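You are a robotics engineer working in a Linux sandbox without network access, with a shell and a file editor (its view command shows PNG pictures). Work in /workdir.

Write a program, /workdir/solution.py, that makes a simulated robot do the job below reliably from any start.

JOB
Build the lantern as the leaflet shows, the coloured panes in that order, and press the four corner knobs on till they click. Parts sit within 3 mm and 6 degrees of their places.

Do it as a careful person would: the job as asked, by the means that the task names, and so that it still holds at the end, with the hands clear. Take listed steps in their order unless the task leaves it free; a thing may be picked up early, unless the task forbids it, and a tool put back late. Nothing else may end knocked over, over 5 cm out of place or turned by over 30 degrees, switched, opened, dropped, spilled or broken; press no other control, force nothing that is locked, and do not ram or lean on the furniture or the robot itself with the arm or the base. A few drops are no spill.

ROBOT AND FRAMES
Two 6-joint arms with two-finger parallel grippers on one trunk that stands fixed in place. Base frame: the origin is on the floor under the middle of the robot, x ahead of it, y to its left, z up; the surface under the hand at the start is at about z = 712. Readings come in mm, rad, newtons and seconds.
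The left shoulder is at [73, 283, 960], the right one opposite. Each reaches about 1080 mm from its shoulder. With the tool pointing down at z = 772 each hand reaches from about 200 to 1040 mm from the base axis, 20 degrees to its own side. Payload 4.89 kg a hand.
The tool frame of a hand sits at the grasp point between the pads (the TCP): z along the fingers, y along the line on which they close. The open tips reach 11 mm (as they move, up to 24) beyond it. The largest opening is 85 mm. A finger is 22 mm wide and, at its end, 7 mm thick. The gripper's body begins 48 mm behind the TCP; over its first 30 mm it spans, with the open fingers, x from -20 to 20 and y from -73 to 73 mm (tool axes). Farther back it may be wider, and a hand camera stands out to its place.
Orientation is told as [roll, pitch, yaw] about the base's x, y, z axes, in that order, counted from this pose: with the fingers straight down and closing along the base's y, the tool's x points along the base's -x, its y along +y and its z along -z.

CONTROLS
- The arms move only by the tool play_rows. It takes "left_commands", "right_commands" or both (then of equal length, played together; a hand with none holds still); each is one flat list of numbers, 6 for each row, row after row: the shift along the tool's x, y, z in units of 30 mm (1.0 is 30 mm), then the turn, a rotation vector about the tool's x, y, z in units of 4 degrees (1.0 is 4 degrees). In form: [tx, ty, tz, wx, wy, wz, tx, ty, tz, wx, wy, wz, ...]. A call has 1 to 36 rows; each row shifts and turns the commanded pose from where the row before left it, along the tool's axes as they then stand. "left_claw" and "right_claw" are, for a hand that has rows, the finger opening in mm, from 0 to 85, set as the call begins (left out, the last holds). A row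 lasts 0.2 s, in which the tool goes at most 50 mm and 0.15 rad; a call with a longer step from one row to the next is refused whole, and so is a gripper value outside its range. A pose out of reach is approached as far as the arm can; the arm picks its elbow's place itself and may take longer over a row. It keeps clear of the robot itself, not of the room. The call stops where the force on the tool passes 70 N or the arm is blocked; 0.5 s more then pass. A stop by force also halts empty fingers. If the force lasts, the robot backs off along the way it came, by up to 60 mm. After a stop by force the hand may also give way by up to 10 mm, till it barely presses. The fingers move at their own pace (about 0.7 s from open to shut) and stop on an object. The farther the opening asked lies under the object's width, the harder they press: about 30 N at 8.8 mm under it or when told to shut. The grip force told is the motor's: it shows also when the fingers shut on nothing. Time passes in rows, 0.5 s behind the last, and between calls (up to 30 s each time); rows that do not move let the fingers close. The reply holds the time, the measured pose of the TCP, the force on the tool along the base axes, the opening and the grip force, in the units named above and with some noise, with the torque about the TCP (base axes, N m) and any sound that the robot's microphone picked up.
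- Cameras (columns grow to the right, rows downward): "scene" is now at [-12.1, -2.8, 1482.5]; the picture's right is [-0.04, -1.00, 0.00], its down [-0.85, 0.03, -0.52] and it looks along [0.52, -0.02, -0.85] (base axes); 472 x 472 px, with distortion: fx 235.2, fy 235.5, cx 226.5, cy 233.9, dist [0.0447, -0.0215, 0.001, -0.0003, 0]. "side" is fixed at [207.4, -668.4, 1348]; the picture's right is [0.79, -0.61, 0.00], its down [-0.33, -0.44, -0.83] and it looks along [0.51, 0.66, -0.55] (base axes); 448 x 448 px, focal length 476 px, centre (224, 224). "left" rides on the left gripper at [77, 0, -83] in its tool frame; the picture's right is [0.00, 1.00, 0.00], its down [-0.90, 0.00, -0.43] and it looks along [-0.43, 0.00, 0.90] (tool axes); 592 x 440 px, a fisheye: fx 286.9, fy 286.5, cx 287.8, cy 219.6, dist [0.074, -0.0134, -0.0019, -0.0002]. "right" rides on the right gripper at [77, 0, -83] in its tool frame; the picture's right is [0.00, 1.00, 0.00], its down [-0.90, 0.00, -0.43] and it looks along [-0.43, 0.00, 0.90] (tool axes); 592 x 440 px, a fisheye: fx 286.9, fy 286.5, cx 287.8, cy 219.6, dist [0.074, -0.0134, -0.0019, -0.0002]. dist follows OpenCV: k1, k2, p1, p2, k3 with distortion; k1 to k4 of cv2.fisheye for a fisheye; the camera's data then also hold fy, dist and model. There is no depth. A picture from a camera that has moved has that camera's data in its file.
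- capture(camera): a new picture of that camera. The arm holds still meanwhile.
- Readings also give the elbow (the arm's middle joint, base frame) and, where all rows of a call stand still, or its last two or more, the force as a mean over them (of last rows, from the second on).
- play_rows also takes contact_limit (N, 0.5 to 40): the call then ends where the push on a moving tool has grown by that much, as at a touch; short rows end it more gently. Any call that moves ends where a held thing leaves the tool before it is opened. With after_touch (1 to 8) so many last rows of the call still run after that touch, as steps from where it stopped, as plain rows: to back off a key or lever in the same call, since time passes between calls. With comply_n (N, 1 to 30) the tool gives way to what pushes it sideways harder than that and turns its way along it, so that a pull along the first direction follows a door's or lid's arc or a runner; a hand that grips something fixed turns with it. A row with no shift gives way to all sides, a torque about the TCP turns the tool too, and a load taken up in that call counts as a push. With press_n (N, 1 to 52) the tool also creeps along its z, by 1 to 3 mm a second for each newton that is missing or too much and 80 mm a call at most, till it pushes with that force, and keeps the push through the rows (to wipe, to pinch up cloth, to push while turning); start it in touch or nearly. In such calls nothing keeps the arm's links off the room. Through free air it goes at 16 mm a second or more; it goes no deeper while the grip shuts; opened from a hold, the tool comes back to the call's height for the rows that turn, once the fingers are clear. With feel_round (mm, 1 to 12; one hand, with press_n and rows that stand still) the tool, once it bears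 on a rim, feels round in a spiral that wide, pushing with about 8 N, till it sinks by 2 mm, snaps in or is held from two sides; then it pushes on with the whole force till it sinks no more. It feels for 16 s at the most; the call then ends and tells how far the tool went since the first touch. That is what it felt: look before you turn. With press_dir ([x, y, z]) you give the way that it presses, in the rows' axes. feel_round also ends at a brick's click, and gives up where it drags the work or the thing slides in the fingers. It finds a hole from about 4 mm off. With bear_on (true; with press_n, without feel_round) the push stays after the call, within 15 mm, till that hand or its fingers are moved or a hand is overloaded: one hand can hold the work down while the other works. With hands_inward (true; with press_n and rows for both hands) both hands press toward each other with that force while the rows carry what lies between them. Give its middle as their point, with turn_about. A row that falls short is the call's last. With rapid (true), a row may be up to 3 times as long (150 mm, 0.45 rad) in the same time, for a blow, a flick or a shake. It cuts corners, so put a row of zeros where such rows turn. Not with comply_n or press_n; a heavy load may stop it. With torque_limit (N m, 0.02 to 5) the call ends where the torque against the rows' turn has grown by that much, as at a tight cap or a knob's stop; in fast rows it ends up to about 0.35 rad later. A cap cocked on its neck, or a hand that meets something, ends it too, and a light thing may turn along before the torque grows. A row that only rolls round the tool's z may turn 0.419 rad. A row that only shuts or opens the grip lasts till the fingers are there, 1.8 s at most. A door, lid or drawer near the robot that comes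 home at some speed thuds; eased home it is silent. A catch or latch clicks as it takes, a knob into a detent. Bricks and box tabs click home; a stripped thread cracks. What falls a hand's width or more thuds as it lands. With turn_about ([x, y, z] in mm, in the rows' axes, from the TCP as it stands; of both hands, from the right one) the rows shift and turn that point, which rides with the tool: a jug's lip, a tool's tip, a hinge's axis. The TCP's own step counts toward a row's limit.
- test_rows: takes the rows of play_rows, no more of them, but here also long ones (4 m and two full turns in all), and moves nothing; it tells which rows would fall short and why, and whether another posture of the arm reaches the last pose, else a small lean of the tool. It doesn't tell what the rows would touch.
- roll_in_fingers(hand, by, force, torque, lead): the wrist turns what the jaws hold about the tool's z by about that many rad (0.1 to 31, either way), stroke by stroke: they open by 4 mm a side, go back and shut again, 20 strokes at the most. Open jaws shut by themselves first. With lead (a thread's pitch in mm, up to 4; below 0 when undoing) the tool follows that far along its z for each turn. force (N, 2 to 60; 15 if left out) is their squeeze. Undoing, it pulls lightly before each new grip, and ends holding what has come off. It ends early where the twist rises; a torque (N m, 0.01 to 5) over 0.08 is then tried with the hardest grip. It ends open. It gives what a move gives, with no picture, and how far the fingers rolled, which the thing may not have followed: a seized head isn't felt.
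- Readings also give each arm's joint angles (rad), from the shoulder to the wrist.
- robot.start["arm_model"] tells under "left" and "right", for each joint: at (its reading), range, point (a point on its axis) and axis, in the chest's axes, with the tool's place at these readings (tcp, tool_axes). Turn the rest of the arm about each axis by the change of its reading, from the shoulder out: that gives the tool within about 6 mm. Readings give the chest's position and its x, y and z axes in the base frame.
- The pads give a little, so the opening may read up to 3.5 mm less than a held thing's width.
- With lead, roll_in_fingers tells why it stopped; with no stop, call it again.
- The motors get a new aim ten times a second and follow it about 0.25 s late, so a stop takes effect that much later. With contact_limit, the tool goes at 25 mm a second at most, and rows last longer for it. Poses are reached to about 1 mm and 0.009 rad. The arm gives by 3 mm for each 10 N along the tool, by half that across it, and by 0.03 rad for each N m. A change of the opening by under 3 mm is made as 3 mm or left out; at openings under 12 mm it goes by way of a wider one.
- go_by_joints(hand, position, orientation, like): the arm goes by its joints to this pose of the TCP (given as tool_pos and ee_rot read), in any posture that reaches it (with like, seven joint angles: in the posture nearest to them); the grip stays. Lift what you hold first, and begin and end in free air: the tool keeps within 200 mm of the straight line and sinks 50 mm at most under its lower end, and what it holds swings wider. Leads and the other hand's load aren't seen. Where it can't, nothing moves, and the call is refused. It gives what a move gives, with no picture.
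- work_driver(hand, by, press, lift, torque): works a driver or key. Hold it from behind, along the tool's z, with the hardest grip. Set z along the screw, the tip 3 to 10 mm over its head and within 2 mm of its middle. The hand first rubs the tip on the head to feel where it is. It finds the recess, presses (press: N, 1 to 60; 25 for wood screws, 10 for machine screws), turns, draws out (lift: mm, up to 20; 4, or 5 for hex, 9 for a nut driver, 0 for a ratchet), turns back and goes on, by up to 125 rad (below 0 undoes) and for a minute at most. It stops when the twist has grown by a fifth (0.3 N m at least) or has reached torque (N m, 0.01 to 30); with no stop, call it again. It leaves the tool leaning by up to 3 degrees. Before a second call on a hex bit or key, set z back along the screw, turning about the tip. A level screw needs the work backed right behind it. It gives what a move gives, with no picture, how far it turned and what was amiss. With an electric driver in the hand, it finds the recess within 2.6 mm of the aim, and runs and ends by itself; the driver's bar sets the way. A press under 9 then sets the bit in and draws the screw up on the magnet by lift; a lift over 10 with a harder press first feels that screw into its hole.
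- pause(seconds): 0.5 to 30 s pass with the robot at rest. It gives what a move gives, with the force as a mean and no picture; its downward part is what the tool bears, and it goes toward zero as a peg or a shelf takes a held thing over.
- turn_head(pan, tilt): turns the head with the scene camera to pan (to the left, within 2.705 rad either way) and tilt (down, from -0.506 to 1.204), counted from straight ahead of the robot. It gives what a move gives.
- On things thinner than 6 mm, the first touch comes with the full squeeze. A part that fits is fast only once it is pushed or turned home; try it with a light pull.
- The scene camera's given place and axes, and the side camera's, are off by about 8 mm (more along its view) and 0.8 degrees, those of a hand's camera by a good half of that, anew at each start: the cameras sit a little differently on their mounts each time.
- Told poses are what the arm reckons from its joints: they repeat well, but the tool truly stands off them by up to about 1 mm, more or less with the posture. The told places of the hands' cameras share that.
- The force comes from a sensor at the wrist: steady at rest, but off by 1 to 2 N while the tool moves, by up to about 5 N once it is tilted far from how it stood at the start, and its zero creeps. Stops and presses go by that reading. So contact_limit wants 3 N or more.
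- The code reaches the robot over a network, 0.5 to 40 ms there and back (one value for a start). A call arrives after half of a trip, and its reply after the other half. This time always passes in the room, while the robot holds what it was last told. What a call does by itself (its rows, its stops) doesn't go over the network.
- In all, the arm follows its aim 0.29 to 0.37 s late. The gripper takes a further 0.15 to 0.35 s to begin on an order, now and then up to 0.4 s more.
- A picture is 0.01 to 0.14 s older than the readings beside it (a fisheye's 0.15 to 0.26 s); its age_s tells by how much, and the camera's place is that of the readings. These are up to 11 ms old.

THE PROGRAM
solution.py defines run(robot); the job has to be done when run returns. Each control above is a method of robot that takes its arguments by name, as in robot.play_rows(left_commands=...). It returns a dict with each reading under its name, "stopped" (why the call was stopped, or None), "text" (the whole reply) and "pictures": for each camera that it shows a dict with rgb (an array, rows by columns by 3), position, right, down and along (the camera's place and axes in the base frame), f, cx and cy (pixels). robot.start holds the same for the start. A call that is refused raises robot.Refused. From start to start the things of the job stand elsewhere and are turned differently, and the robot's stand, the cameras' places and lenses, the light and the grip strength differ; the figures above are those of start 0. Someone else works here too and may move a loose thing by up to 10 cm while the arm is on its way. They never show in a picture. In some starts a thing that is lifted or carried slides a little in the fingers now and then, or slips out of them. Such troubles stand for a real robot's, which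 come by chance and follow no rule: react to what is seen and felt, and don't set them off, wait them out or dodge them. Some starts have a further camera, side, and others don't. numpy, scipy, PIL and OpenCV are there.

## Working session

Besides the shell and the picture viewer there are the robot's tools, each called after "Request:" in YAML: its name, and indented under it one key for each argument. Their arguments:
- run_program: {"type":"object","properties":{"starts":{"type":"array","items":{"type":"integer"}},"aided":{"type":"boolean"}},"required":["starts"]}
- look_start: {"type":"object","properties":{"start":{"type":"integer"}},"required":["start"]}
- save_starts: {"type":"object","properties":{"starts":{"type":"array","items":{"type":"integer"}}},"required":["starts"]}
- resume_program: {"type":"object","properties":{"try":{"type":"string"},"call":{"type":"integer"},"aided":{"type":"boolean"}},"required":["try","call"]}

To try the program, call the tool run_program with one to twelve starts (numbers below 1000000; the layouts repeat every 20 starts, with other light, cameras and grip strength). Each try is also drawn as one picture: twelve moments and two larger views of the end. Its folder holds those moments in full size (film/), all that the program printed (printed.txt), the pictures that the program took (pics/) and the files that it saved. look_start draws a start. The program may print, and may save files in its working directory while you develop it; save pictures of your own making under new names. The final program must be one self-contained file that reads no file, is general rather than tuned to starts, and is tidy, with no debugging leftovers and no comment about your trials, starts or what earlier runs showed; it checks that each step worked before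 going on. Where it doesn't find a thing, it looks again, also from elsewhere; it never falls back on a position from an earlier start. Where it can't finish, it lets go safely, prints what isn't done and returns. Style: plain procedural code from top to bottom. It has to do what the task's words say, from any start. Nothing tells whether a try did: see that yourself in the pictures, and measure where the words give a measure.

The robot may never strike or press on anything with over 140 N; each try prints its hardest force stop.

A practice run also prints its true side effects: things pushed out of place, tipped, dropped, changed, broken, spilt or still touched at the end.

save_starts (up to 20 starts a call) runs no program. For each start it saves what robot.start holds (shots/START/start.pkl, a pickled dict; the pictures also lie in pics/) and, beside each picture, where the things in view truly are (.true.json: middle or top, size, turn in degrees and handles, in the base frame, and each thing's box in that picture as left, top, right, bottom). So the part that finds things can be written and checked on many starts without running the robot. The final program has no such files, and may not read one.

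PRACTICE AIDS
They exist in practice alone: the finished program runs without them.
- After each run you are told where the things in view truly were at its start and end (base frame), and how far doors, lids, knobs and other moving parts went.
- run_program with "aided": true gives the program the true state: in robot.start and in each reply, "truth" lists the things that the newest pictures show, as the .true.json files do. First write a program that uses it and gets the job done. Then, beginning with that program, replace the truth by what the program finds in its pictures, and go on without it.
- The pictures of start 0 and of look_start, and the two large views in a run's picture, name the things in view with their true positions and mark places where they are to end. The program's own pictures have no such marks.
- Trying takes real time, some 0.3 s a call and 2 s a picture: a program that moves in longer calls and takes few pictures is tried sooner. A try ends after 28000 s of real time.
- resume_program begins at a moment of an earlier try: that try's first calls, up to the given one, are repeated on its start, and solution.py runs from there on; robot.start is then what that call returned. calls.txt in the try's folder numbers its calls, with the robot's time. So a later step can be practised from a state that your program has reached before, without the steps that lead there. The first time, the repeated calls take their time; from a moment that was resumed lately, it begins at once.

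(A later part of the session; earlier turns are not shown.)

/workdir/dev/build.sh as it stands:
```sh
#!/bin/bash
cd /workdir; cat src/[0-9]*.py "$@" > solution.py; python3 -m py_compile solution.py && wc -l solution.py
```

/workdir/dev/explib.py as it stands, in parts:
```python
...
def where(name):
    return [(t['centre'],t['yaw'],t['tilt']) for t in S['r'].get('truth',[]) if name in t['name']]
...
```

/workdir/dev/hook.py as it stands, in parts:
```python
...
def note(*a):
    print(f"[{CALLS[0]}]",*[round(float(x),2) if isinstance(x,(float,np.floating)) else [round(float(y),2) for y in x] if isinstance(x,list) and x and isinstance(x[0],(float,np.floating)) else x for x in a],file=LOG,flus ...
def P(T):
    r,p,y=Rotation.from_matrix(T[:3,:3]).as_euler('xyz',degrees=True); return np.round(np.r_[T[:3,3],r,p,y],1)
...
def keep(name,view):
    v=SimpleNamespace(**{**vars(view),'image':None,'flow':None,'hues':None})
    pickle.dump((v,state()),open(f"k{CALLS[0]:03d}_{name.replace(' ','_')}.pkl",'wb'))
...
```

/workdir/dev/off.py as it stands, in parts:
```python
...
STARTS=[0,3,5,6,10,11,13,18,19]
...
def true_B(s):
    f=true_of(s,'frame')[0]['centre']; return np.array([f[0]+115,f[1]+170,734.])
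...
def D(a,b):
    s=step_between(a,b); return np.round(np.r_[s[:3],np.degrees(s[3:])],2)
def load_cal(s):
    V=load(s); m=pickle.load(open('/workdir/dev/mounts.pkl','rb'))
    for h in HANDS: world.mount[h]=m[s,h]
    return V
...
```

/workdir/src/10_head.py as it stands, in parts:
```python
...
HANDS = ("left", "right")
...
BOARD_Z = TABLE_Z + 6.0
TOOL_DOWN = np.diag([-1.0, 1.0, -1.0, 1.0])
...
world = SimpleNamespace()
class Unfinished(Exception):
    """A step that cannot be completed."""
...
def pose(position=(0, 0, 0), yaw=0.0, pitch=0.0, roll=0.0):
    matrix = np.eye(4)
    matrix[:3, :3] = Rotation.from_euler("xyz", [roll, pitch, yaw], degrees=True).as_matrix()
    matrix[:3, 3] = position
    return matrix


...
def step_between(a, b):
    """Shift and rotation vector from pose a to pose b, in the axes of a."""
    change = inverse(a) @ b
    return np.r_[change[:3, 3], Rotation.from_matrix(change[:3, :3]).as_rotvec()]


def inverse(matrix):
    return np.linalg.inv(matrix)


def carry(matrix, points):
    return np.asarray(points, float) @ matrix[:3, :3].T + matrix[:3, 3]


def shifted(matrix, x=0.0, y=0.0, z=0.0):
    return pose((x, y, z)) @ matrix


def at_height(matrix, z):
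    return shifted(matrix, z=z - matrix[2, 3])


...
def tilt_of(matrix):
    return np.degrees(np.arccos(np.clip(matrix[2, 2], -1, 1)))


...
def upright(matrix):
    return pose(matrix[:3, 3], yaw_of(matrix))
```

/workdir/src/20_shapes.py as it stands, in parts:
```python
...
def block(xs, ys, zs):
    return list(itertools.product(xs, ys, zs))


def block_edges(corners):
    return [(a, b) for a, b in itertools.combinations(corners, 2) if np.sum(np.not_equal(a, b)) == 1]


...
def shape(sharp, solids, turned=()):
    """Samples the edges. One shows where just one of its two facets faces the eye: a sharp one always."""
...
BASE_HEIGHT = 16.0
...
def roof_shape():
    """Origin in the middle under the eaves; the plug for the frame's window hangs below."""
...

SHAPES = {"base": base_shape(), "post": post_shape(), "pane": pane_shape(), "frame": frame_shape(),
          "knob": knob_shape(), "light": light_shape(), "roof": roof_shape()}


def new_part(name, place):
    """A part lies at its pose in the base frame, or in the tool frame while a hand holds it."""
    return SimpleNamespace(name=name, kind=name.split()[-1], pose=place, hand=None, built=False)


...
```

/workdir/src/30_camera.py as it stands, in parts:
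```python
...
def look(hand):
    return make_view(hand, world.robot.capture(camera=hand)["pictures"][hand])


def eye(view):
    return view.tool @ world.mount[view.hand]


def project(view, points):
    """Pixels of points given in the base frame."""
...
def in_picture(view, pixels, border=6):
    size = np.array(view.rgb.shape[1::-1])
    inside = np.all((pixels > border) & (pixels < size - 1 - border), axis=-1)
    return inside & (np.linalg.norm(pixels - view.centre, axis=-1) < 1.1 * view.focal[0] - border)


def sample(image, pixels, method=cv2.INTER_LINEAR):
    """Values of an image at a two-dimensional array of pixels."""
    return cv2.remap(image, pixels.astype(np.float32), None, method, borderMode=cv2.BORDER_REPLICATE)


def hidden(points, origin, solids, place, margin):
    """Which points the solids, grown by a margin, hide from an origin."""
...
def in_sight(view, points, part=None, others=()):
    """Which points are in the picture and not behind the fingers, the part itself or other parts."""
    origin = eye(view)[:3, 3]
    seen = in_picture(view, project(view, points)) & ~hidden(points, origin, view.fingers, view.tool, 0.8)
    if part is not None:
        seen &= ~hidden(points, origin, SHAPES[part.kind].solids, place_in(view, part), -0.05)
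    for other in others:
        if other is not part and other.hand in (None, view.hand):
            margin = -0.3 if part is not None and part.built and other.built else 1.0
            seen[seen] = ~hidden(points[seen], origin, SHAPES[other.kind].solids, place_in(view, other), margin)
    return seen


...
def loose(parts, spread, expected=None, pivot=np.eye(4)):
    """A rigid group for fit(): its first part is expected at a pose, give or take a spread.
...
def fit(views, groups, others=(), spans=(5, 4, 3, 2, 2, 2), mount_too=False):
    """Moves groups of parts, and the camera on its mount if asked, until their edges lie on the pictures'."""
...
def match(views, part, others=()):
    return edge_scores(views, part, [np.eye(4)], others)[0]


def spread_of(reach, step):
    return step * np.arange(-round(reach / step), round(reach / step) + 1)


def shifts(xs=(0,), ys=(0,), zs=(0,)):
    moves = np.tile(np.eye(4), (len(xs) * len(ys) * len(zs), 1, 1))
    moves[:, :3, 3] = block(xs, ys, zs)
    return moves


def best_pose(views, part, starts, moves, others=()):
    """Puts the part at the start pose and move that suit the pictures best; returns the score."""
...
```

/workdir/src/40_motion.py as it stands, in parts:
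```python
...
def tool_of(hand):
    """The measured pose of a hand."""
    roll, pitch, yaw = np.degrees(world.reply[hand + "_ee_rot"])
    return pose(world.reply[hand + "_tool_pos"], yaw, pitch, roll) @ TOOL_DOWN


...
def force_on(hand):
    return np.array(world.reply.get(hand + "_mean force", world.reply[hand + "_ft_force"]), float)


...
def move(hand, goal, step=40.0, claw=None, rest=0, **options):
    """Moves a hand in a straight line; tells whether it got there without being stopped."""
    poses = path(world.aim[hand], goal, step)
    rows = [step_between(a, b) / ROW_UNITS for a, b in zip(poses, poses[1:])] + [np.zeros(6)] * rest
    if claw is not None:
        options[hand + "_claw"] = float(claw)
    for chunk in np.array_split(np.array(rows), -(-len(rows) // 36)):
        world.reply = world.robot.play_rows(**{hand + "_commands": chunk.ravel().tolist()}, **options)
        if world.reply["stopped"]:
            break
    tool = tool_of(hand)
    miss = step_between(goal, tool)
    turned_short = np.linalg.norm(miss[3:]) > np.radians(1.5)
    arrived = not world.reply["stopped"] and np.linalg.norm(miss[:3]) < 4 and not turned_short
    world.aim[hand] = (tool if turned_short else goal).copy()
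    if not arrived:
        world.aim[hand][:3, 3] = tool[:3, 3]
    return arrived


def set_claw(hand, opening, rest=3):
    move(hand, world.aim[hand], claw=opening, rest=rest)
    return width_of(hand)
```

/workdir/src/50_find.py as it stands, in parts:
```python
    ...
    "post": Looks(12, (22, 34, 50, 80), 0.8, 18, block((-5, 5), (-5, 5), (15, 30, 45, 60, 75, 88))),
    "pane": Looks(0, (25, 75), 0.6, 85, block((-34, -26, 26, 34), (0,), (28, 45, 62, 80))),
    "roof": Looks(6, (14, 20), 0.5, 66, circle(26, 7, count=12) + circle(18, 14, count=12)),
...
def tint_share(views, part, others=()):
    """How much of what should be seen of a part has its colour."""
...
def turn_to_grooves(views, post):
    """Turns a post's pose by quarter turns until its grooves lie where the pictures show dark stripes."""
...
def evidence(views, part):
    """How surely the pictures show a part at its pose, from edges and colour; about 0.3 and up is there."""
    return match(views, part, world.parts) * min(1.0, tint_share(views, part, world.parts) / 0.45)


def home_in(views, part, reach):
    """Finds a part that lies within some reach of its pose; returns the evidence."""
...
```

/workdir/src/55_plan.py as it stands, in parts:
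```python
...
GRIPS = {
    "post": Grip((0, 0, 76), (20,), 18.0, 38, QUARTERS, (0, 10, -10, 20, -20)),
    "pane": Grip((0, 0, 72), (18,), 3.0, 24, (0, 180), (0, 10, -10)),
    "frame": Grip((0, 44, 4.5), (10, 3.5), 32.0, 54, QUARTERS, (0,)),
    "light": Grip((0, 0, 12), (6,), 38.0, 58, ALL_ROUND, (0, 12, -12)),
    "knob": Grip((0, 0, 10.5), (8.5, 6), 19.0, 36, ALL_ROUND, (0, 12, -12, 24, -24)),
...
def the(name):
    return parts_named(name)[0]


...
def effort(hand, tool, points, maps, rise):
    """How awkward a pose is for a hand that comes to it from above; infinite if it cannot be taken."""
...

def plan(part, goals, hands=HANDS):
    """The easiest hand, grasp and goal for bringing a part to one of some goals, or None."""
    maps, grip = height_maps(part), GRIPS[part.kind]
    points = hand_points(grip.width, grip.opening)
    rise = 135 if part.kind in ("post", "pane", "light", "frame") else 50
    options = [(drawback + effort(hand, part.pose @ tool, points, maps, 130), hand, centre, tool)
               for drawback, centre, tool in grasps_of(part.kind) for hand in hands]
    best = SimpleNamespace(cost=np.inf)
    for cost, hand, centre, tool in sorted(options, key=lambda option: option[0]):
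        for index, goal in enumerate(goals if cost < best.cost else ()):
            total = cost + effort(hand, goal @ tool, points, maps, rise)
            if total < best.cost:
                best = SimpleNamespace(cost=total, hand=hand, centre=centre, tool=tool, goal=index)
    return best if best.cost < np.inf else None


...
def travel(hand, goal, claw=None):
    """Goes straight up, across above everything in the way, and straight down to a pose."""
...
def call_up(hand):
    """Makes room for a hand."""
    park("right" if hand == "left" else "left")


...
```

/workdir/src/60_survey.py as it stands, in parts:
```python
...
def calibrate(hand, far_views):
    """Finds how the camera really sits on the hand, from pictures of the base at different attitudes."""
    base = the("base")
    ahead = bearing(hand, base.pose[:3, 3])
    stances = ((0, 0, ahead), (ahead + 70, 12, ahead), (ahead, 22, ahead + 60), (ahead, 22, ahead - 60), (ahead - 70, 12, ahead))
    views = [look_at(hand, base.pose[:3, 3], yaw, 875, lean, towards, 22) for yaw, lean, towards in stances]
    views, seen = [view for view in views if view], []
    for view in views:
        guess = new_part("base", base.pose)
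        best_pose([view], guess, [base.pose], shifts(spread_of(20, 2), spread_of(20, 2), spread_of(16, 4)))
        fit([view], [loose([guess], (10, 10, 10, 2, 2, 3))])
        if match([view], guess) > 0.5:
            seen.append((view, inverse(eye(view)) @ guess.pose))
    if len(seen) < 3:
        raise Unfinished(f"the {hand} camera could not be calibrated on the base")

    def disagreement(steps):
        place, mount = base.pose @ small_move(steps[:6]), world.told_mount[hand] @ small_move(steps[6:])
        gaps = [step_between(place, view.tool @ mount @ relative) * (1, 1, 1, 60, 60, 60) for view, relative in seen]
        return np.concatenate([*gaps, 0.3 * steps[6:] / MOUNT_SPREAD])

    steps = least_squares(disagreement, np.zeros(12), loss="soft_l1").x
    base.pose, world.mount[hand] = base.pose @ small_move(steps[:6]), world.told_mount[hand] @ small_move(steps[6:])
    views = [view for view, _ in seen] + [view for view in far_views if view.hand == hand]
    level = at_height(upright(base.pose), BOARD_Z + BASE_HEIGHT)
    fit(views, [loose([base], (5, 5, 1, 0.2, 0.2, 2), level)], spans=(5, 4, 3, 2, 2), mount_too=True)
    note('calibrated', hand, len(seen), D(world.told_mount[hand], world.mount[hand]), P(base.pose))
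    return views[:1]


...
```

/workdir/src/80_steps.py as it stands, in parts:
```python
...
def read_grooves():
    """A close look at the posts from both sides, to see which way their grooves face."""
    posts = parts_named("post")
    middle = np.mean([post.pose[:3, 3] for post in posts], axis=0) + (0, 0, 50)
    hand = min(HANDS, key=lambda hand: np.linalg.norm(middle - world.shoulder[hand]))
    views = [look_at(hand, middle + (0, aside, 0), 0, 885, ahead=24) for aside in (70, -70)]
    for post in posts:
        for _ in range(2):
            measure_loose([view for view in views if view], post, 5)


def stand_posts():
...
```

View /workdir/view/a.png

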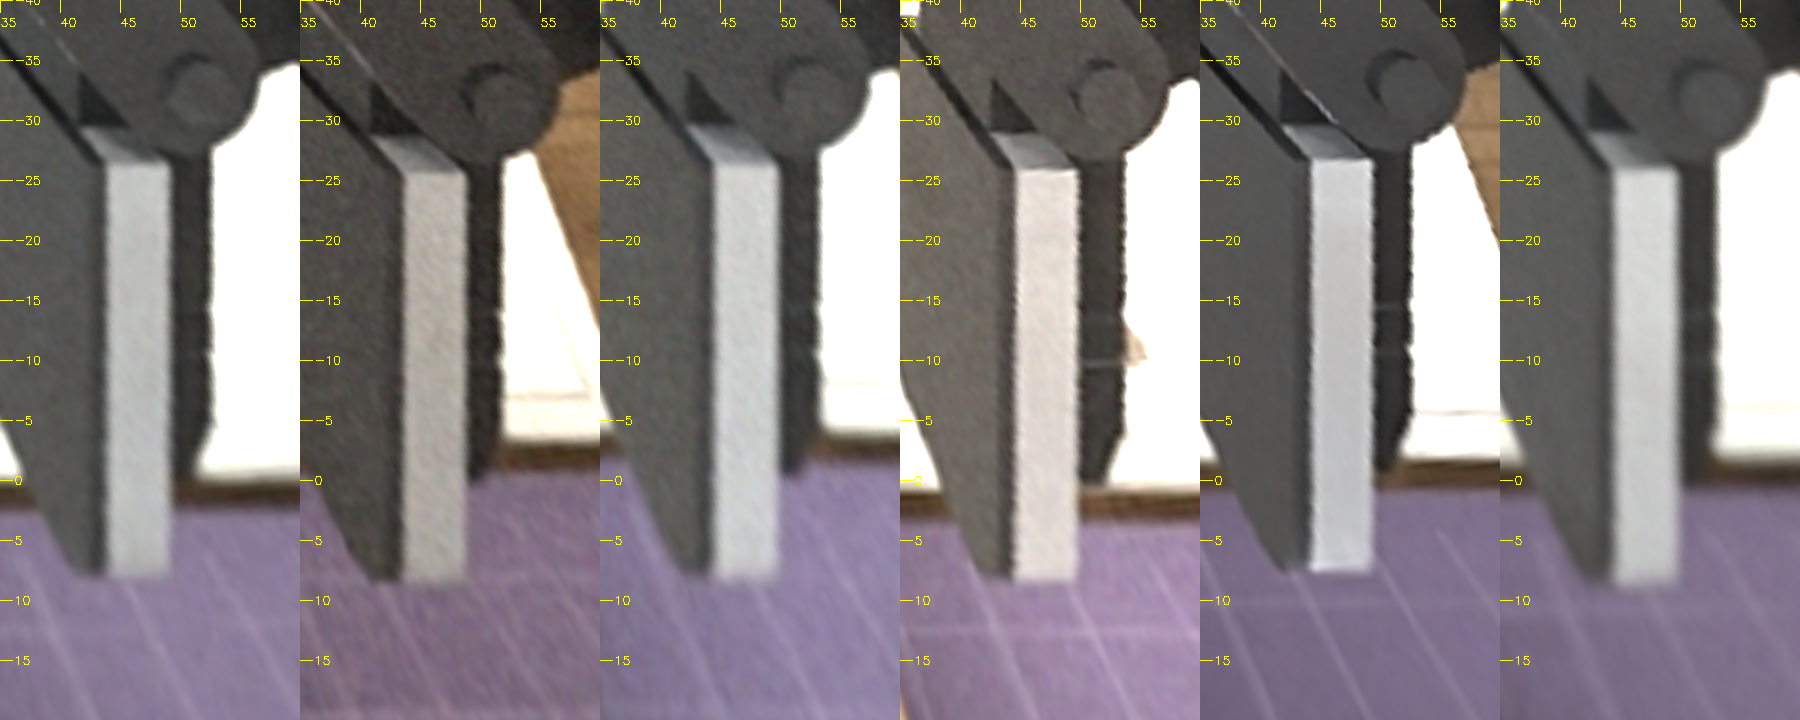

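```bash
cd /workdir; cat > dev/o8.py <<'E'
exec(open('/workdir/dev/off.py').read())
def prof(views,side):
    sc=10
    Y,Z=np.meshgrid(np.arange(40,54,1/sc),np.arange(-32,14,1/sc))
    pts=np.dstack([np.full_like(Y,11),side*Y,Z])
    im=np.mean([sample(v.image,project(v,carry(v.tool,pts)),cv2.INTER_CUBIC).mean(2) for v in views],0)
    out=[]
    def pk(p,x,lo,hi,sg):
        g=sg*np.gradient(cv2.GaussianBlur(p[:,None],(0,0),2)[:,0]); m=(x>lo)&(x<hi); return x[m][g[m].argmax()]
    for zz in ((-24,-18),(0,6)):
        p=im[(Z[:,0]>zz[0])&(Z[:,0]<zz[1])].mean(0); out+=[pk(p,Y[0],42,46.5,1),pk(p,Y[0],47.5,51,-1)]
    p=im[:,(Y[0]>45.7)&(Y[0]<47.7)].mean(1); out+=[pk(p,Z[:,0],-28,-24,1),pk(p,Z[:,0],6,11,-1)]
    return out
R=[]
for s in STARTS:
    V=load_cal(s)
    for h in HANDS:
        vs=[V[h+str(i)] for i in range(5) if h+str(i) in V]
        R.append(prof(vs,1)+prof(vs,-1)); print(s,h,np.round(R[-1],1))
R=np.array(R); print(np.median(R,0),R.std(0))
E
python3 dev/o8.py; cat dev/o1.py | head -30
```

```text
0 left [ 43.9  49.1  43.9  49.9 -26.4   9.8  45.3  50.5  45.1  50.8 -25.8   7.3]
0 right [ 43.6  48.8  43.6  48.9 -25.6   9.   44.9  50.1  44.8  50.3 -25.1   7.9]
3 left [ 44.2  49.4  44.1  50.9 -27.7   7.8  43.5  48.7  43.6  49.  -28.   10.6]
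3 right [ 43.8  49.   43.8  48.9 -27.    7.3  43.7  48.8  43.7  49.1 -27.2   7.1]
5 left [ 44.5  49.8  44.5  50.3 -26.3   9.8  43.6  48.8  43.6  48.8 -27.2   6.5]
5 right [ 44.6  49.8  44.6  49.8 -25.9   8.3  43.4  48.5  43.4  48.7 -26.4   8.1]
6 left [ 44.2  49.5  44.2  47.6 -26.1   9.9  45.2  50.6  45.1  50.8 -25.6   7.1]
6 right [ 43.7  48.9  43.7  49.  -26.4   8.3  45.5  50.9  45.5  50.9 -24.7  10.9]
10 left [ 44.3  49.3  44.3  50.6 -26.7   8.6  44.3  49.4  44.2  49.6 -26.1   8.5]
10 right [ 44.5  49.8  44.5  50.  -25.9   8.9  44.6  50.   44.5  50.1 -24.9   8.3]
11 left [ 44.3  49.5  44.3  47.9 -27.1   8.3  44.4  49.6  44.4  49.7 -26.7   7.7]
11 right [ 43.   48.   43.   48.2 -27.9   6.3  44.5  49.7  44.4  50.1 -26.6   9.4]
13 left [ 44.   49.2  43.9  49.6 -25.5  10.3  45.5  50.8  45.4  50.7 -24.7   8.7]
13 right [ 43.8  49.1  43.7  48.9 -25.8   9.2  45.4  50.7  45.4  50.9 -25.8   9.3]
18 left [ 44.4  49.5  44.3  48.  -27.    8.6  44.8  49.9  44.8  49.9 -26.8   7.7]
18 right [ 44.3  49.4  44.3  49.5 -25.9   8.3  44.4  49.6  44.5  49.8 -25.4   7.8]
19 left [ 43.6  48.9  43.6  50.9 -28.    7.5  44.6  49.8  44.5  50.3 -28.    8.6]
19 right [ 43.4  48.5  43.5  48.7 -27.5   7.1  44.7  49.9  44.6  50.3 -26.3   9.6]
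[ 44.1   49.25  44.    49.25 -26.4    8.45  44.6   49.85  44.5   50.1  -26.2    8.2 ] [0.42 0.46 0.41 0.99 0.78 1.04 0.66 0.72 0.63 0.7  1.   1.16]
from off import *
mounts={}
for s in STARTS:
    V=load(s);B=true_B(s)
    for h in HANDS:
        t=time.time()
        vs=[V[k] for k in V if k.startswith(h)]
        base=new_part('base',pose(B+[3,-2,0]))
        # each view alone, then together
        world.mount[h]=world.told_mount[h]
        one=[]
        for v in vs:
            b=new_part('base',pose(B+[3,-2,0]))
            sc=best_pose([v],b,[b.pose],shifts(spread_of(14,2),spread_of(14,2),spread_of(9,3)))
            fit([v],[(b,b.pose,(10,10,10,2,2,2))])
            one.append(inverse(eye(v))@b.pose)
        from scipy.optimize import least_squares
        def res(x): 
            return np.concatenate([step_between(base.pose@small_move(x[:6]),v.tool@world.told_mount[h]@small_move(x[6:])@o)*np.r_[1,1,1,50,50,50] for v,o in zip(vs,one)])
        x=least_squares(res,np.zeros(12)).x
        base.pose=base.pose@small_move(x[:6]);world.mount[h]=world.told_mount[h]@small_move(x[6:])
        fit(vs,[(base,pose(B),(10,10,10,.5,.5,2))],spans=(3,2,2),mount_slack=(4,4,6,1,1,1))
        print(s,h,len(vs),'base',D(pose(B),base.pose),'mount',D(world.told_mount[h],world.mount[h]),'match',np.round([match([v],base) for v in vs],2),round(time.time()-t,1))
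        print('     per view',' '.join(str(D(base.pose,eye(v)@o)[[0,1,2,5]]) for v,o in zip(vs,one)))
        mounts[s,h]=world.mount[h]
        if s in(6,) and h=='left': sheet([draw(v,[base],sc=1.5,fingers=True,box=[0,0,592,440]) for v in vs[:4]],2)
pickle.dump(mounts,open('mounts.pkl','wb'))
```

```bash
cd /workdir; python3 - <<'E'
import re
def sub(f,a,b,n=1):
    s=open(f).read(); assert a in s,(f,a); open(f,'w').write(s.replace(a,b,n))
sub('src/20_shapes.py','''SHAPES = {"base"''','''def pads_shape():
    """The pale side faces of the wide open finger pads, in the tool frame."""
    faces = [block((11,), (44.3 * side, 49.55 * side), (-26.3, 8.3)) for side in (1, -1)]
    edges = [edge for face in faces for edge in block_edges(face)]
    return shape(edges + 4 * [(a, b) for a, b in edges if a[2] == b[2]], [])


SHAPES = {"base"''')
sub('src/20_shapes.py','"roof": roof_shape()}','"roof": roof_shape(), "pads": pads_shape()}')
sub('src/20_shapes.py','''def new_part(name, place):''','''def new_part(name, place, hand=None):''')
sub('src/20_shapes.py','pose=place, hand=None, built=False)','pose=place, hand=hand, built=False)')
sub('src/30_camera.py','''    seen = in_picture(view, project(view, points)) & ~hidden(points, origin, view.fingers, view.tool, 0.8)
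''','''    seen = in_picture(view, project(view, points))
    if part is None or part.kind != "pads":
        seen &= ~hidden(points, origin, view.fingers, view.tool, 0.8)
''')
sub('src/60_survey.py','''    fit(views, [loose([base], (5, 5, 1, 0.2, 0.2, 2), level)], spans=(5, 4, 3, 2, 2), mount_too=True)
''','''    groups = [loose([base], (5, 5, 1, 0.2, 0.2, 2), level), loose([new_part("pads", np.eye(4), hand)], [1e-3] * 6)]
    fit(views, groups, spans=(5, 5, 4, 3, 2, 2), mount_too=True)
''')
sub('src/40_motion.py','''    if not arrived:
        world.aim[hand][:3, 3] = tool[:3, 3]
''','''    astray = np.abs(tool[:3, 3] - goal[:3, 3]) > 1.0
    world.aim[hand][:3, 3] = np.where(astray, tool[:3, 3], goal[:3, 3])
''')
sub('src/50_find.py','''85, block((-34, -26, 26, 34), (0,), (28, 45, 62, 80))),''','''85, block((-34, 34), (0,), (30, 55, 80)) + block(range(-39, 40, 6), (0,), (90,))),''')
E
cat > dev/o9.py <<'E'
exec(open('/workdir/dev/off.py').read())
src=open('/workdir/dev/o8.py').read(); exec(src[src.index('def prof'):src.index('R=[]')])
R=[];M={}
for s in STARTS:
    V=load_cal(s);B=true_B(s)
    for h in HANDS:
        vs=[V[h+str(i)] for i in range(5) if h+str(i) in V]
        far=[v for k,v in V.items() if v.hand==h and k[0] in 'sLR']
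        base=new_part('base',pose(B)); old_=world.mount[h]
        fit(vs,[loose([base],(5,5,1,.2,.2,2))]); m0=[match([v],base) for v in vs]; b0=base.pose
        fit(vs+far,[loose([base],(5,5,1,.2,.2,2),pose(B)),loose([new_part('pads',np.eye(4),h)],[1e-3]*6)],spans=(5,5,4,3,2,2),mount_too=True)
        R.append(prof(vs,1)+prof(vs,-1)); M[s,h]=world.mount[h]
        print(s,h,D(old_,world.mount[h]),D(pose(B),base.pose),np.round([np.mean(m0),np.mean([match([v],base) for v in vs])],2))
R=np.array(R); print(np.median(R,0),R.std(0))
pickle.dump(M,open('/workdir/dev/mounts2.pkl','wb'))
E
python3 dev/o9.py
```

```text
0 left [ 0.61  0.52  0.17  0.15 -0.13 -0.27] [ 0.18 -0.11 -0.45  0.1  -0.02  0.1 ] [0.8 0.8]
0 right [ 0.61  0.42 -0.96  0.07 -0.11 -0.2 ] [ 0.24 -0.71 -0.84  0.02 -0.11  0.04] [0.78 0.78]
3 left [-0.29 -1.35  0.63 -0.2   0.06  0.18] [-0.   -0.73 -0.85  0.01 -0.11 -0.04] [0.76 0.76]
3 right [ 0.21 -1.09 -0.28 -0.16 -0.06  0.14] [ 0.59 -0.9  -0.9  -0.17 -0.21 -0.04] [0.79 0.79]
5 left [ 0.47 -0.41  0.09 -0.05 -0.21  0.54] [ 0.83  0.23  0.45  0.04 -0.22  0.15] [0.81 0.81]
5 right [ 0.04 -0.3  -0.59 -0.08 -0.12  0.37] [ 0.55  0.22 -0.64  0.01 -0.15  0.04] [0.82 0.82]
6 left [ 0.04  0.69  0.24  0.14  0.04 -0.34] [-0.82 -0.67 -0.29 -0.03  0.08  0.05] [0.78 0.77]
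6 right [-0.39  0.78 -0.19  0.14  0.2  -0.92] [-0.9  -0.65 -0.93 -0.01  0.09 -0.18] [0.77 0.77]
10 left [-0.47 -0.    0.01  0.1   0.12 -0.3 ] [-0.03 -0.09 -1.42  0.12  0.    0.07] [0.81 0.81]
10 right [-0.65  0.68 -0.34  0.09  0.13 -0.47] [-0.78  0.4  -0.14  0.07 -0.06  0.08] [0.74 0.73]
11 left [-0.19 -0.2   0.6   0.07  0.04 -0.17] [ 0.61 -0.02 -1.22  0.15 -0.02  0.  ] [0.81 0.81]
11 right [-0.34 -1.13 -0.11 -0.17  0.14 -0.81] [ 0.93 -1.01 -0.75 -0.03 -0.22 -0.08] [0.77 0.77]
13 left [ 0.35  1.14 -0.59  0.25 -0.03 -0.44] [ 0.07  0.07 -1.07  0.04  0.01  0.09] [0.82 0.83]
13 right [ 0.33  0.11 -0.75 -0.01 -0.   -0.04] [-0.44 -0.63  0.25 -0.11 -0.19 -0.02] [0.81 0.81]
18 left [ 0.01  0.02  0.89  0.08  0.02 -0.15] [-0.32 -0.88 -0.32  0.11  0.06  0.03] [0.8 0.8]
18 right [-0.58  0.37 -0.54  0.05  0.18 -0.33] [-0.71 -0.19 -0.41 -0.05 -0.02  0.02] [0.78 0.78]
19 left [ 0.55 -0.24 -0.28 -0.05 -0.1  -0.09] [-0.63 -0.43  1.5   0.03 -0.07  0.07] [0.74 0.74]
19 right [-0.48 -0.78  0.09 -0.15  0.17 -0.74] [-0.16 -1.36 -1.26 -0.15 -0.03 -0.1 ] [0.76 0.76]
[ 44.4   49.6   44.3   49.6  -26.3    8.95  44.3   49.5   44.3   49.8  -26.3    8.35] [0.05 0.05 0.07 0.93 0.4  0.95 0.2  0.23 0.21 0.27 0.4  1.2 ]
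```

```bash
cd /workdir; python3 - <<'E'
def sub(f,a,b,n=1):
    s=open(f).read(); assert a in s,(f,a); open(f,'w').write(s.replace(a,b,n))
sub('src/55_plan.py','''def plan(part, goals, hands=HANDS):''','''def resting(part):
    """A part's pose between the fingers, which right it where it only leans a little."""
    return upright(part.pose) if tilt_of(part.pose) < 4.5 else part.pose


def plan(part, goals, hands=HANDS):''')
sub('src/55_plan.py','effort(hand, part.pose @ tool, points, maps, 130)','effort(hand, resting(part) @ tool, points, maps, 130)')
sub('src/55_plan.py','''    return best if best.cost < np.inf else None''','''    return best if best.cost < np.inf else None''')
E
cat > src/70_handle.py <<'E'
# ---------------------------------------------------------------- measuring

def built_parts():
    return [part for part in world.parts if part.built]


def measure_loose(views, part, reach):
    """Measures a part that is not yet built in; tells whether it is really there."""
    score = home_in(views, part, reach)
    note(' loose', part.name, round(score, 2), P(part.pose))
    return score > 0.33


def measure_held(view, part, grasp):
    """Measures how a part sits in the fingers now; tells whether it is still there.

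    It is taken to have slid along the fingers at most, unless the picture clearly shows more.
    """
    before, pivot = part.pose, grasp.centre
    give = np.array((0.5, 0.3, 0.6, 0.4, 0.4, 0.4) if part.kind in ("post", "pane", "frame") else (0.7, 0.5, 0.7, 2, 2, 3))
    turns = [before @ pose(yaw=turn) for turn in (spread_of(12, 2) if part.kind == "roof" else (0,))]
    results = []
    for across, swings, slack, handicap in (((0,), (0,), 1, 0), (spread_of(4, 1), spread_of(15, 1.5), 3, 0.08)):
        moves = [slide @ pose(pitch=swing) for slide in shifts(across, (0,), np.arange(-8, 22, slack / 2)) for swing in swings]
        best_pose([view], part, turns, pivot @ np.array(moves) @ inverse(pivot))
        fit([view], [loose([part], slack * give, pivot=pivot)], spans=(4, 3, 2, 2, 2))
        results.append((match([view], part) - handicap, part.pose))
    score, part.pose = max(results, key=lambda result: result[0])
    score *= min(1.0, tint_share([view], part) / 0.4)
    note(' held', part.name, round(score, 2), [r[0] for r in results], D(inverse(grasp.tool) @ pivot, part.pose @ pivot))
    return score > 0.25


def measure_lantern(view):
    """Measures the lantern as built so far, all in one."""
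    parts = built_parts()
    before = parts[0].pose
    level = at_height(upright(before), BOARD_Z + BASE_HEIGHT - 0.5)
    fit([view], [loose(parts, (1.0, 1.0, 0.7, 0.15, 0.15, 0.4), level)], world.parts, spans=(4, 3, 2, 2))
    note(' lantern', D(before, parts[0].pose), P(parts[0].pose), [round(match([view], part, world.parts), 2) for part in parts])


# ---------------------------------------------------------------- taking a part

def nudge(hand, x=0.0, y=0.0, z=0.0, step=5.0, **options):
    return move(hand, shifted(world.aim[hand], x, y, z), step, **options)


def line_up(hand, goal, **options):
    """Moves to a pose and takes out what is left sideways, in the whole millimetres that the arm can do."""
    if not move(hand, goal, 5, **options):
        return False
    miss = np.round(goal[:2, 3] - tool_of(hand)[:2, 3])
    return not miss.any() or nudge(hand, *miss)


def hover_over(part, goals):
    """Brings a hand above a part, measures the part from there and returns a grasp that suits it, or None."""
    for _ in range(3):
        grasp, planned_for = plan(part, goals), part.pose
        if grasp is None:
            return None
        note('take', part.name, grasp.hand, round(grasp.cost, 1), P(resting(part) @ grasp.tool @ TOOL_DOWN), '->', P(goals[grasp.goal] @ grasp.tool @ TOOL_DOWN))
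        call_up(grasp.hand)
        if not travel(grasp.hand, shifted(resting(part) @ grasp.tool, z=65), GRIPS[part.kind].opening):
            return None
        grasp.views = [look(grasp.hand)]
        keep(part.name + '_h', grasp.views[0])
        if not measure_loose(grasp.views, part, 8):
            return None
        change = step_between(planned_for, part.pose)
        if np.linalg.norm(change[:3]) < 8 and np.linalg.norm(change[3:]) < np.radians(8):
            return grasp
    return None


def take(part, goals):
    """Picks a part up in a way that suits one of the goals; returns the grasp, or None if it was not taken."""
    grip, grasp = GRIPS[part.kind], hover_over(part, goals)
    if grasp is None:
        return None
    hand = grasp.hand
    move(hand, at_height(resting(part) @ grasp.tool, world.aim[hand][2, 3]))
    if move(hand, shifted(resting(part) @ grasp.tool, z=12), 5, rest=1, contact_limit=8):
        views = grasp.views + [look(hand)]
        keep(part.name + '_g', views[1])
        if evidence(views[1:], part) > 0.15 and measure_loose(views, part, 3):
            tool = resting(part) @ grasp.tool
            line_up(hand, shifted(tool, z=6))
            if not move(hand, at_height(world.aim[hand], tool[2, 3]), 2, contact_limit=6):
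                nudge(hand, z=1)
            x, _, z = carry(inverse(tool_of(hand)), tool[:3, 3])
            width = set_claw(hand, 36 if part.kind == "light" else 0, 4)
            note(' gripped', width, world.reply[hand + "_finger_force"], force_on(hand), x, z)
            if abs(width - grip.width) < 2.5:
                part.hand, part.pose = hand, pose((x, 0, z)) @ inverse(grasp.tool)
                nudge(hand, z=26, step=4)
                return grasp
            set_claw(hand, grip.opening)
    nudge(hand, z=65, step=20)
    return None


# ---------------------------------------------------------------- placing a part

def offset_from(goal, part):
    """How far a held part is from a goal, along the axes of the base frame."""
    return (tool_of(part.hand) @ part.pose)[:3, 3] - goal[:3, 3]


def bring_over(part, grasp, seat, entry):
    """Carries a part to just above its seat, measuring both on the way; tells whether it is still held."""
    hand, base = grasp.hand, the("base")
    travel(hand, shifted(base.pose @ seat @ grasp.tool, z=entry + 34))
    for height in (entry + 14, entry + 4):
        view = look(hand)
        there = measure_held(view, part, grasp)
        measure_lantern(view)
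        keep(part.name + '_a', view)
        if not there:
            return False
        move(hand, shifted(base.pose @ seat @ inverse(part.pose), z=height), 5, rest=1, contact_limit=6)
    return True


def feel_in(part, goal, entry, play):
    """Lowers a held part until it has entered its seat, trying the likeliest places round the measured one."""
    hand = part.hand
    errors = np.array(block(spread_of(3.5, 0.14), spread_of(3.5, 0.14), (0,)))
    along, across = (errors @ tool_of(hand)[:3, :2]).T
    errors, steps = errors[:, :2], np.array(block(range(-5, 6), range(-5, 6), (0,)))[:, :2]
    belief = np.exp(-(along / 0.7) ** 2 - (across / 0.5) ** 2) + 0.04 * np.exp(-(along / 2.0) ** 2 - (across / 1.2) ** 2)

    def fits(place):
        return np.exp(-(np.abs(errors - place).max(axis=1) / (play + 0.15)) ** 3)

    move(hand, shifted(goal @ inverse(part.pose), z=entry + 2.5), 5, contact_limit=6)
    for _ in range(7):
        here = offset_from(goal, part)
        step = max(steps, key=lambda step: belief @ fits(here[:2] + step))
        if step.any():
            nudge(hand, *step)
        free = nudge(hand, z=entry - 5 - here[2], step=0.8, contact_limit=5)
        reached = offset_from(goal, part)
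        note('  probe', step, free, reached - (0, 0, entry), force_on(hand), D(goal, tool_of(hand) @ part.pose)[3:])
        if reached[2] < entry - 2.5:
            return True
        belief *= 1 - 0.9 * fits(reached[:2])
        nudge(hand, z=3)
    return False


def slide_home(part, goal):
    """Lowers a part that has entered its seat until it bears; where it binds, the hand gives way sideways."""
    hand = part.hand
    for limit in (8, 10, 14, 18):
        if offset_from(goal, part)[2] > 6:
            nudge(hand, z=4 - offset_from(goal, part)[2], step=3, contact_limit=limit)
        free = nudge(hand, z=-offset_from(goal, part)[2] - 3.5, step=1, contact_limit=limit - 3)
        note(' seated', free, offset_from(goal, part), force_on(hand))
        if offset_from(goal, part)[2] < 1.8:
            return True
        push = force_on(hand)[:2]
        nudge(hand, *np.sign(push) * (np.abs(push) > 2.5), z=1)
    return False


def let_go(part):
    hand = part.hand
    part.pose, part.hand = tool_of(hand) @ part.pose, None
    set_claw(hand, GRIPS[part.kind].opening)
    nudge(hand, z=50, step=15, rest=1)


def sits_right(hand, part, goal):
    view = look(hand)
    part.pose = goal
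    fit([view], [loose([part], (1, 1, 1, 1, 1, 2))], world.parts)
    note(' check', round(evidence([view], part), 2), D(goal, part.pose))
    keep(part.name + '_c', view)
    part.pose = goal


def install(part, seats, entry, play):
    """Takes a part and puts it on one of its seats, which are poses in the frame of the base."""
    base = the("base")
    grasp = take(part, [base.pose @ seat for seat in seats])
    if grasp is None:
        raise Unfinished("not taken " + part.name)
    hand, seat = grasp.hand, seats[grasp.goal]
    for _ in range(3):
        if not bring_over(part, grasp, seat, entry):
            raise Unfinished("lost " + part.name)
        goal = base.pose @ seat
        if feel_in(part, goal, entry, play):
            break
    else:
        raise Unfinished("not in " + part.name)
    if not slide_home(part, goal):
        raise Unfinished("stuck " + part.name)
    let_go(part)
    part.built = True
    sits_right(hand, part, goal)


E
python3 - <<'E'
def sub(f,a,b,n=1):
    s=open(f).read(); assert a in s,(f,a); open(f,'w').write(s.replace(a,b,n))
sub('/workdir/src/80_steps.py','''        for _ in range(2):
            measure_loose([view for view in views if view], post, 5)
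''','''        for _ in range(2):
            measure_loose([view for view in views if view], post, 5)
            turn_to_grooves([view for view in views if view], post)
''')
E
dev/build.sh dev/hook.py
```

```text
1290 solution.py
```

Request:
run_program:
  starts: [0,10]
  aided: true

```text
start 0: the program crashed; ended at 360 s after 229 calls; force stops 0; side effects: lantern pane green is still touched; picture: runs/015_start0/film.png
truly, at the start (base frame, mm): grooved lantern post middle [775.0, 280.0, 778.0], turned -90.0 degrees; grooved lantern post middle [775.0, 210.0, 778.0], turned -90.0 degrees; grooved lantern post middle [700.0, 280.0, 778.0], turned 0.0 degrees; grooved lantern post middle [700.0, 210.0, 778.0], turned 0.0 degrees; red resin pane middle [779.0, -355.0, 763.0], turned -90.0 degrees; yellow resin pane middle [709.0, -220.0, 763.0], turned -90.0 degrees; green resin pane middle [779.0, -220.0, 763.0], turned -90.0 degrees; blue resin pane middle [709.0, -355.0, 763.0], turned -90.0 degrees; battery tea light middle [519.0, -17.0, 735.0], turned -168.0 degrees; lantern top frame middle [590.0, -220.0, 730.0], turned -90.0 degrees; copper lantern roof middle [627.0, -359.0, 744.0], turned -115.0 degrees; corner knob middle [707.0, 165.0, 728.0], turned 160.0 degrees; corner knob middle [570.0, 167.0, 728.0], turned -77.0 degrees; corner knob middle [817.0, 213.0, 722.0], turned -170.0 degrees; corner knob middle [565.0, 264.0, 728.0], turned -115.0 degrees; lantern base middle [705.0, -50.0, 726.0], turned -90.0 degrees
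truly, at the end (base frame, mm): grooved lantern post middle [658.0, -97.0, 782.0], turned -180.0 degrees; grooved lantern post middle [753.0, -97.0, 783.0], turned -90.0 degrees; grooved lantern post middle [752.0, -3.0, 783.0], turned 1.0 degrees; grooved lantern post middle [658.0, -3.0, 782.0], turned 90.0 degrees; red resin pane middle [779.0, -355.0, 763.0], turned -90.0 degrees; yellow resin pane middle [709.0, -220.0, 763.0], turned -90.0 degrees; green resin pane middle [753.0, -50.0, 779.0], turned -90.0 degrees; blue resin pane middle [705.0, -2.0, 779.0], turned -180.0 degrees; battery tea light middle [705.0, -50.0, 747.0], turned 151.0 degrees; lantern top frame middle [590.0, -220.0, 730.0], turned -90.0 degrees; copper lantern roof middle [627.0, -359.0, 744.0], turned -115.0 degrees; corner knob middle [707.0, 165.0, 728.0], turned 160.0 degrees; corner knob middle [570.0, 167.0, 728.0], turned -77.0 degrees; corner knob middle [817.0, 213.0, 722.0], turned -170.0 degrees; corner knob middle [565.0, 264.0, 728.0], turned -115.0 degrees; lantern base middle [705.0, -50.0, 726.0], turned -90.0 degrees
Traceback (most recent call last):
  File "solution.py", line 1290, in run
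    else: _run(robot)
          ~~~~^^^^^^^
  File "solution.py", line 1252, in run
    build()
    ~~~~~^^
  File "solution.py", line 1242, in build
    install(the(name), turns_of(pose(yaw=side) @ pose((0, CORNER, 0)), (0, 180)), POST_HEIGHT, 0.6)
    ~~~~~~~^^^^^^^^^^^^^^^^^^^^^^^^^^^^^^^^^^^^^^^^^^^^^^^^^^^^^^^^^^^^^^^^^^^^^^^^^^^^^^^^^^^^^^^^
  File "solution.py", line 1197, in install
    raise Unfinished("stuck " + part.name)
<run_path>.Unfinished: stuck green pane

start 10: the program ran to its end; ended at 474 s after 300 calls; force stops 0; side effects: none; picture: runs/015_start10/film.png
truly, at the start (base frame, mm): grooved lantern post middle [725.0, 230.0, 778.0], turned -90.0 degrees; grooved lantern post middle [725.0, 160.0, 778.0], turned -90.0 degrees; grooved lantern post middle [650.0, 230.0, 778.0], turned 0.0 degrees; grooved lantern post middle [650.0, 160.0, 778.0], turned 0.0 degrees; red resin pane middle [729.0, -405.0, 763.0], turned -90.0 degrees; yellow resin pane middle [659.0, -270.0, 763.0], turned -90.0 degrees; green resin pane middle [729.0, -270.0, 763.0], turned -90.0 degrees; blue resin pane middle [659.0, -405.0, 763.0], turned -90.0 degrees; battery tea light middle [594.0, 197.0, 736.0], turned -60.0 degrees; lantern top frame middle [540.0, -270.0, 730.0], turned -90.0 degrees; copper lantern roof middle [466.0, -445.0, 743.0], turned 46.0 degrees; corner knob middle [461.0, 100.0, 722.0], turned 133.0 degrees; corner knob middle [513.0, -39.0, 728.0], turned 179.0 degrees; corner knob middle [620.0, 67.0, 728.0], turned 45.0 degrees; corner knob middle [483.0, 37.0, 728.0], turned 45.0 degrees; jute pouch middle [985.0, -442.0, 1022.0], turned -90.0 degrees
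truly, at the end (base frame, mm): grooved lantern post middle [607.0, -147.0, 782.0], turned 180.0 degrees; grooved lantern post middle [701.0, -147.0, 782.0], turned -90.0 degrees; grooved lantern post middle [702.0, -53.0, 782.0], turned -2.0 degrees; grooved lantern post middle [608.0, -53.0, 782.0], turned 90.0 degrees; red resin pane middle [607.0, -99.0, 779.0], turned -90.0 degrees; yellow resin pane middle [654.0, -147.0, 779.0], turned 180.0 degrees; green resin pane middle [701.0, -100.0, 779.0], turned -90.0 degrees; blue resin pane middle [654.0, -52.0, 779.0], turned 180.0 degrees; battery tea light middle [654.0, -100.0, 747.0], turned -103.0 degrees; lantern top frame middle [655.0, -99.0, 830.0], turned 180.0 degrees; copper lantern roof middle [466.0, -445.0, 743.0], turned 46.0 degrees; corner knob middle [461.0, 100.0, 722.0], turned 133.0 degrees; corner knob middle [513.0, -39.0, 728.0], turned 179.0 degrees; corner knob middle [620.0, 67.0, 728.0], turned 45.0 degrees; corner knob middle [483.0, 37.0, 728.0], turned 45.0 degrees; lantern base middle [655.0, -100.0, 726.0], turned -90.0 degrees
truly, parts that move: left desk unit top drawer slides from 0 (shut) to 313 (open) mm: 0 at the start, 0 to 0 on the way, 0 at the end; middle desk unit top drawer slides from 0 (shut) to 313 (open) mm: 0 at the start, 0 to 0 on the way, 0 at the end
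```

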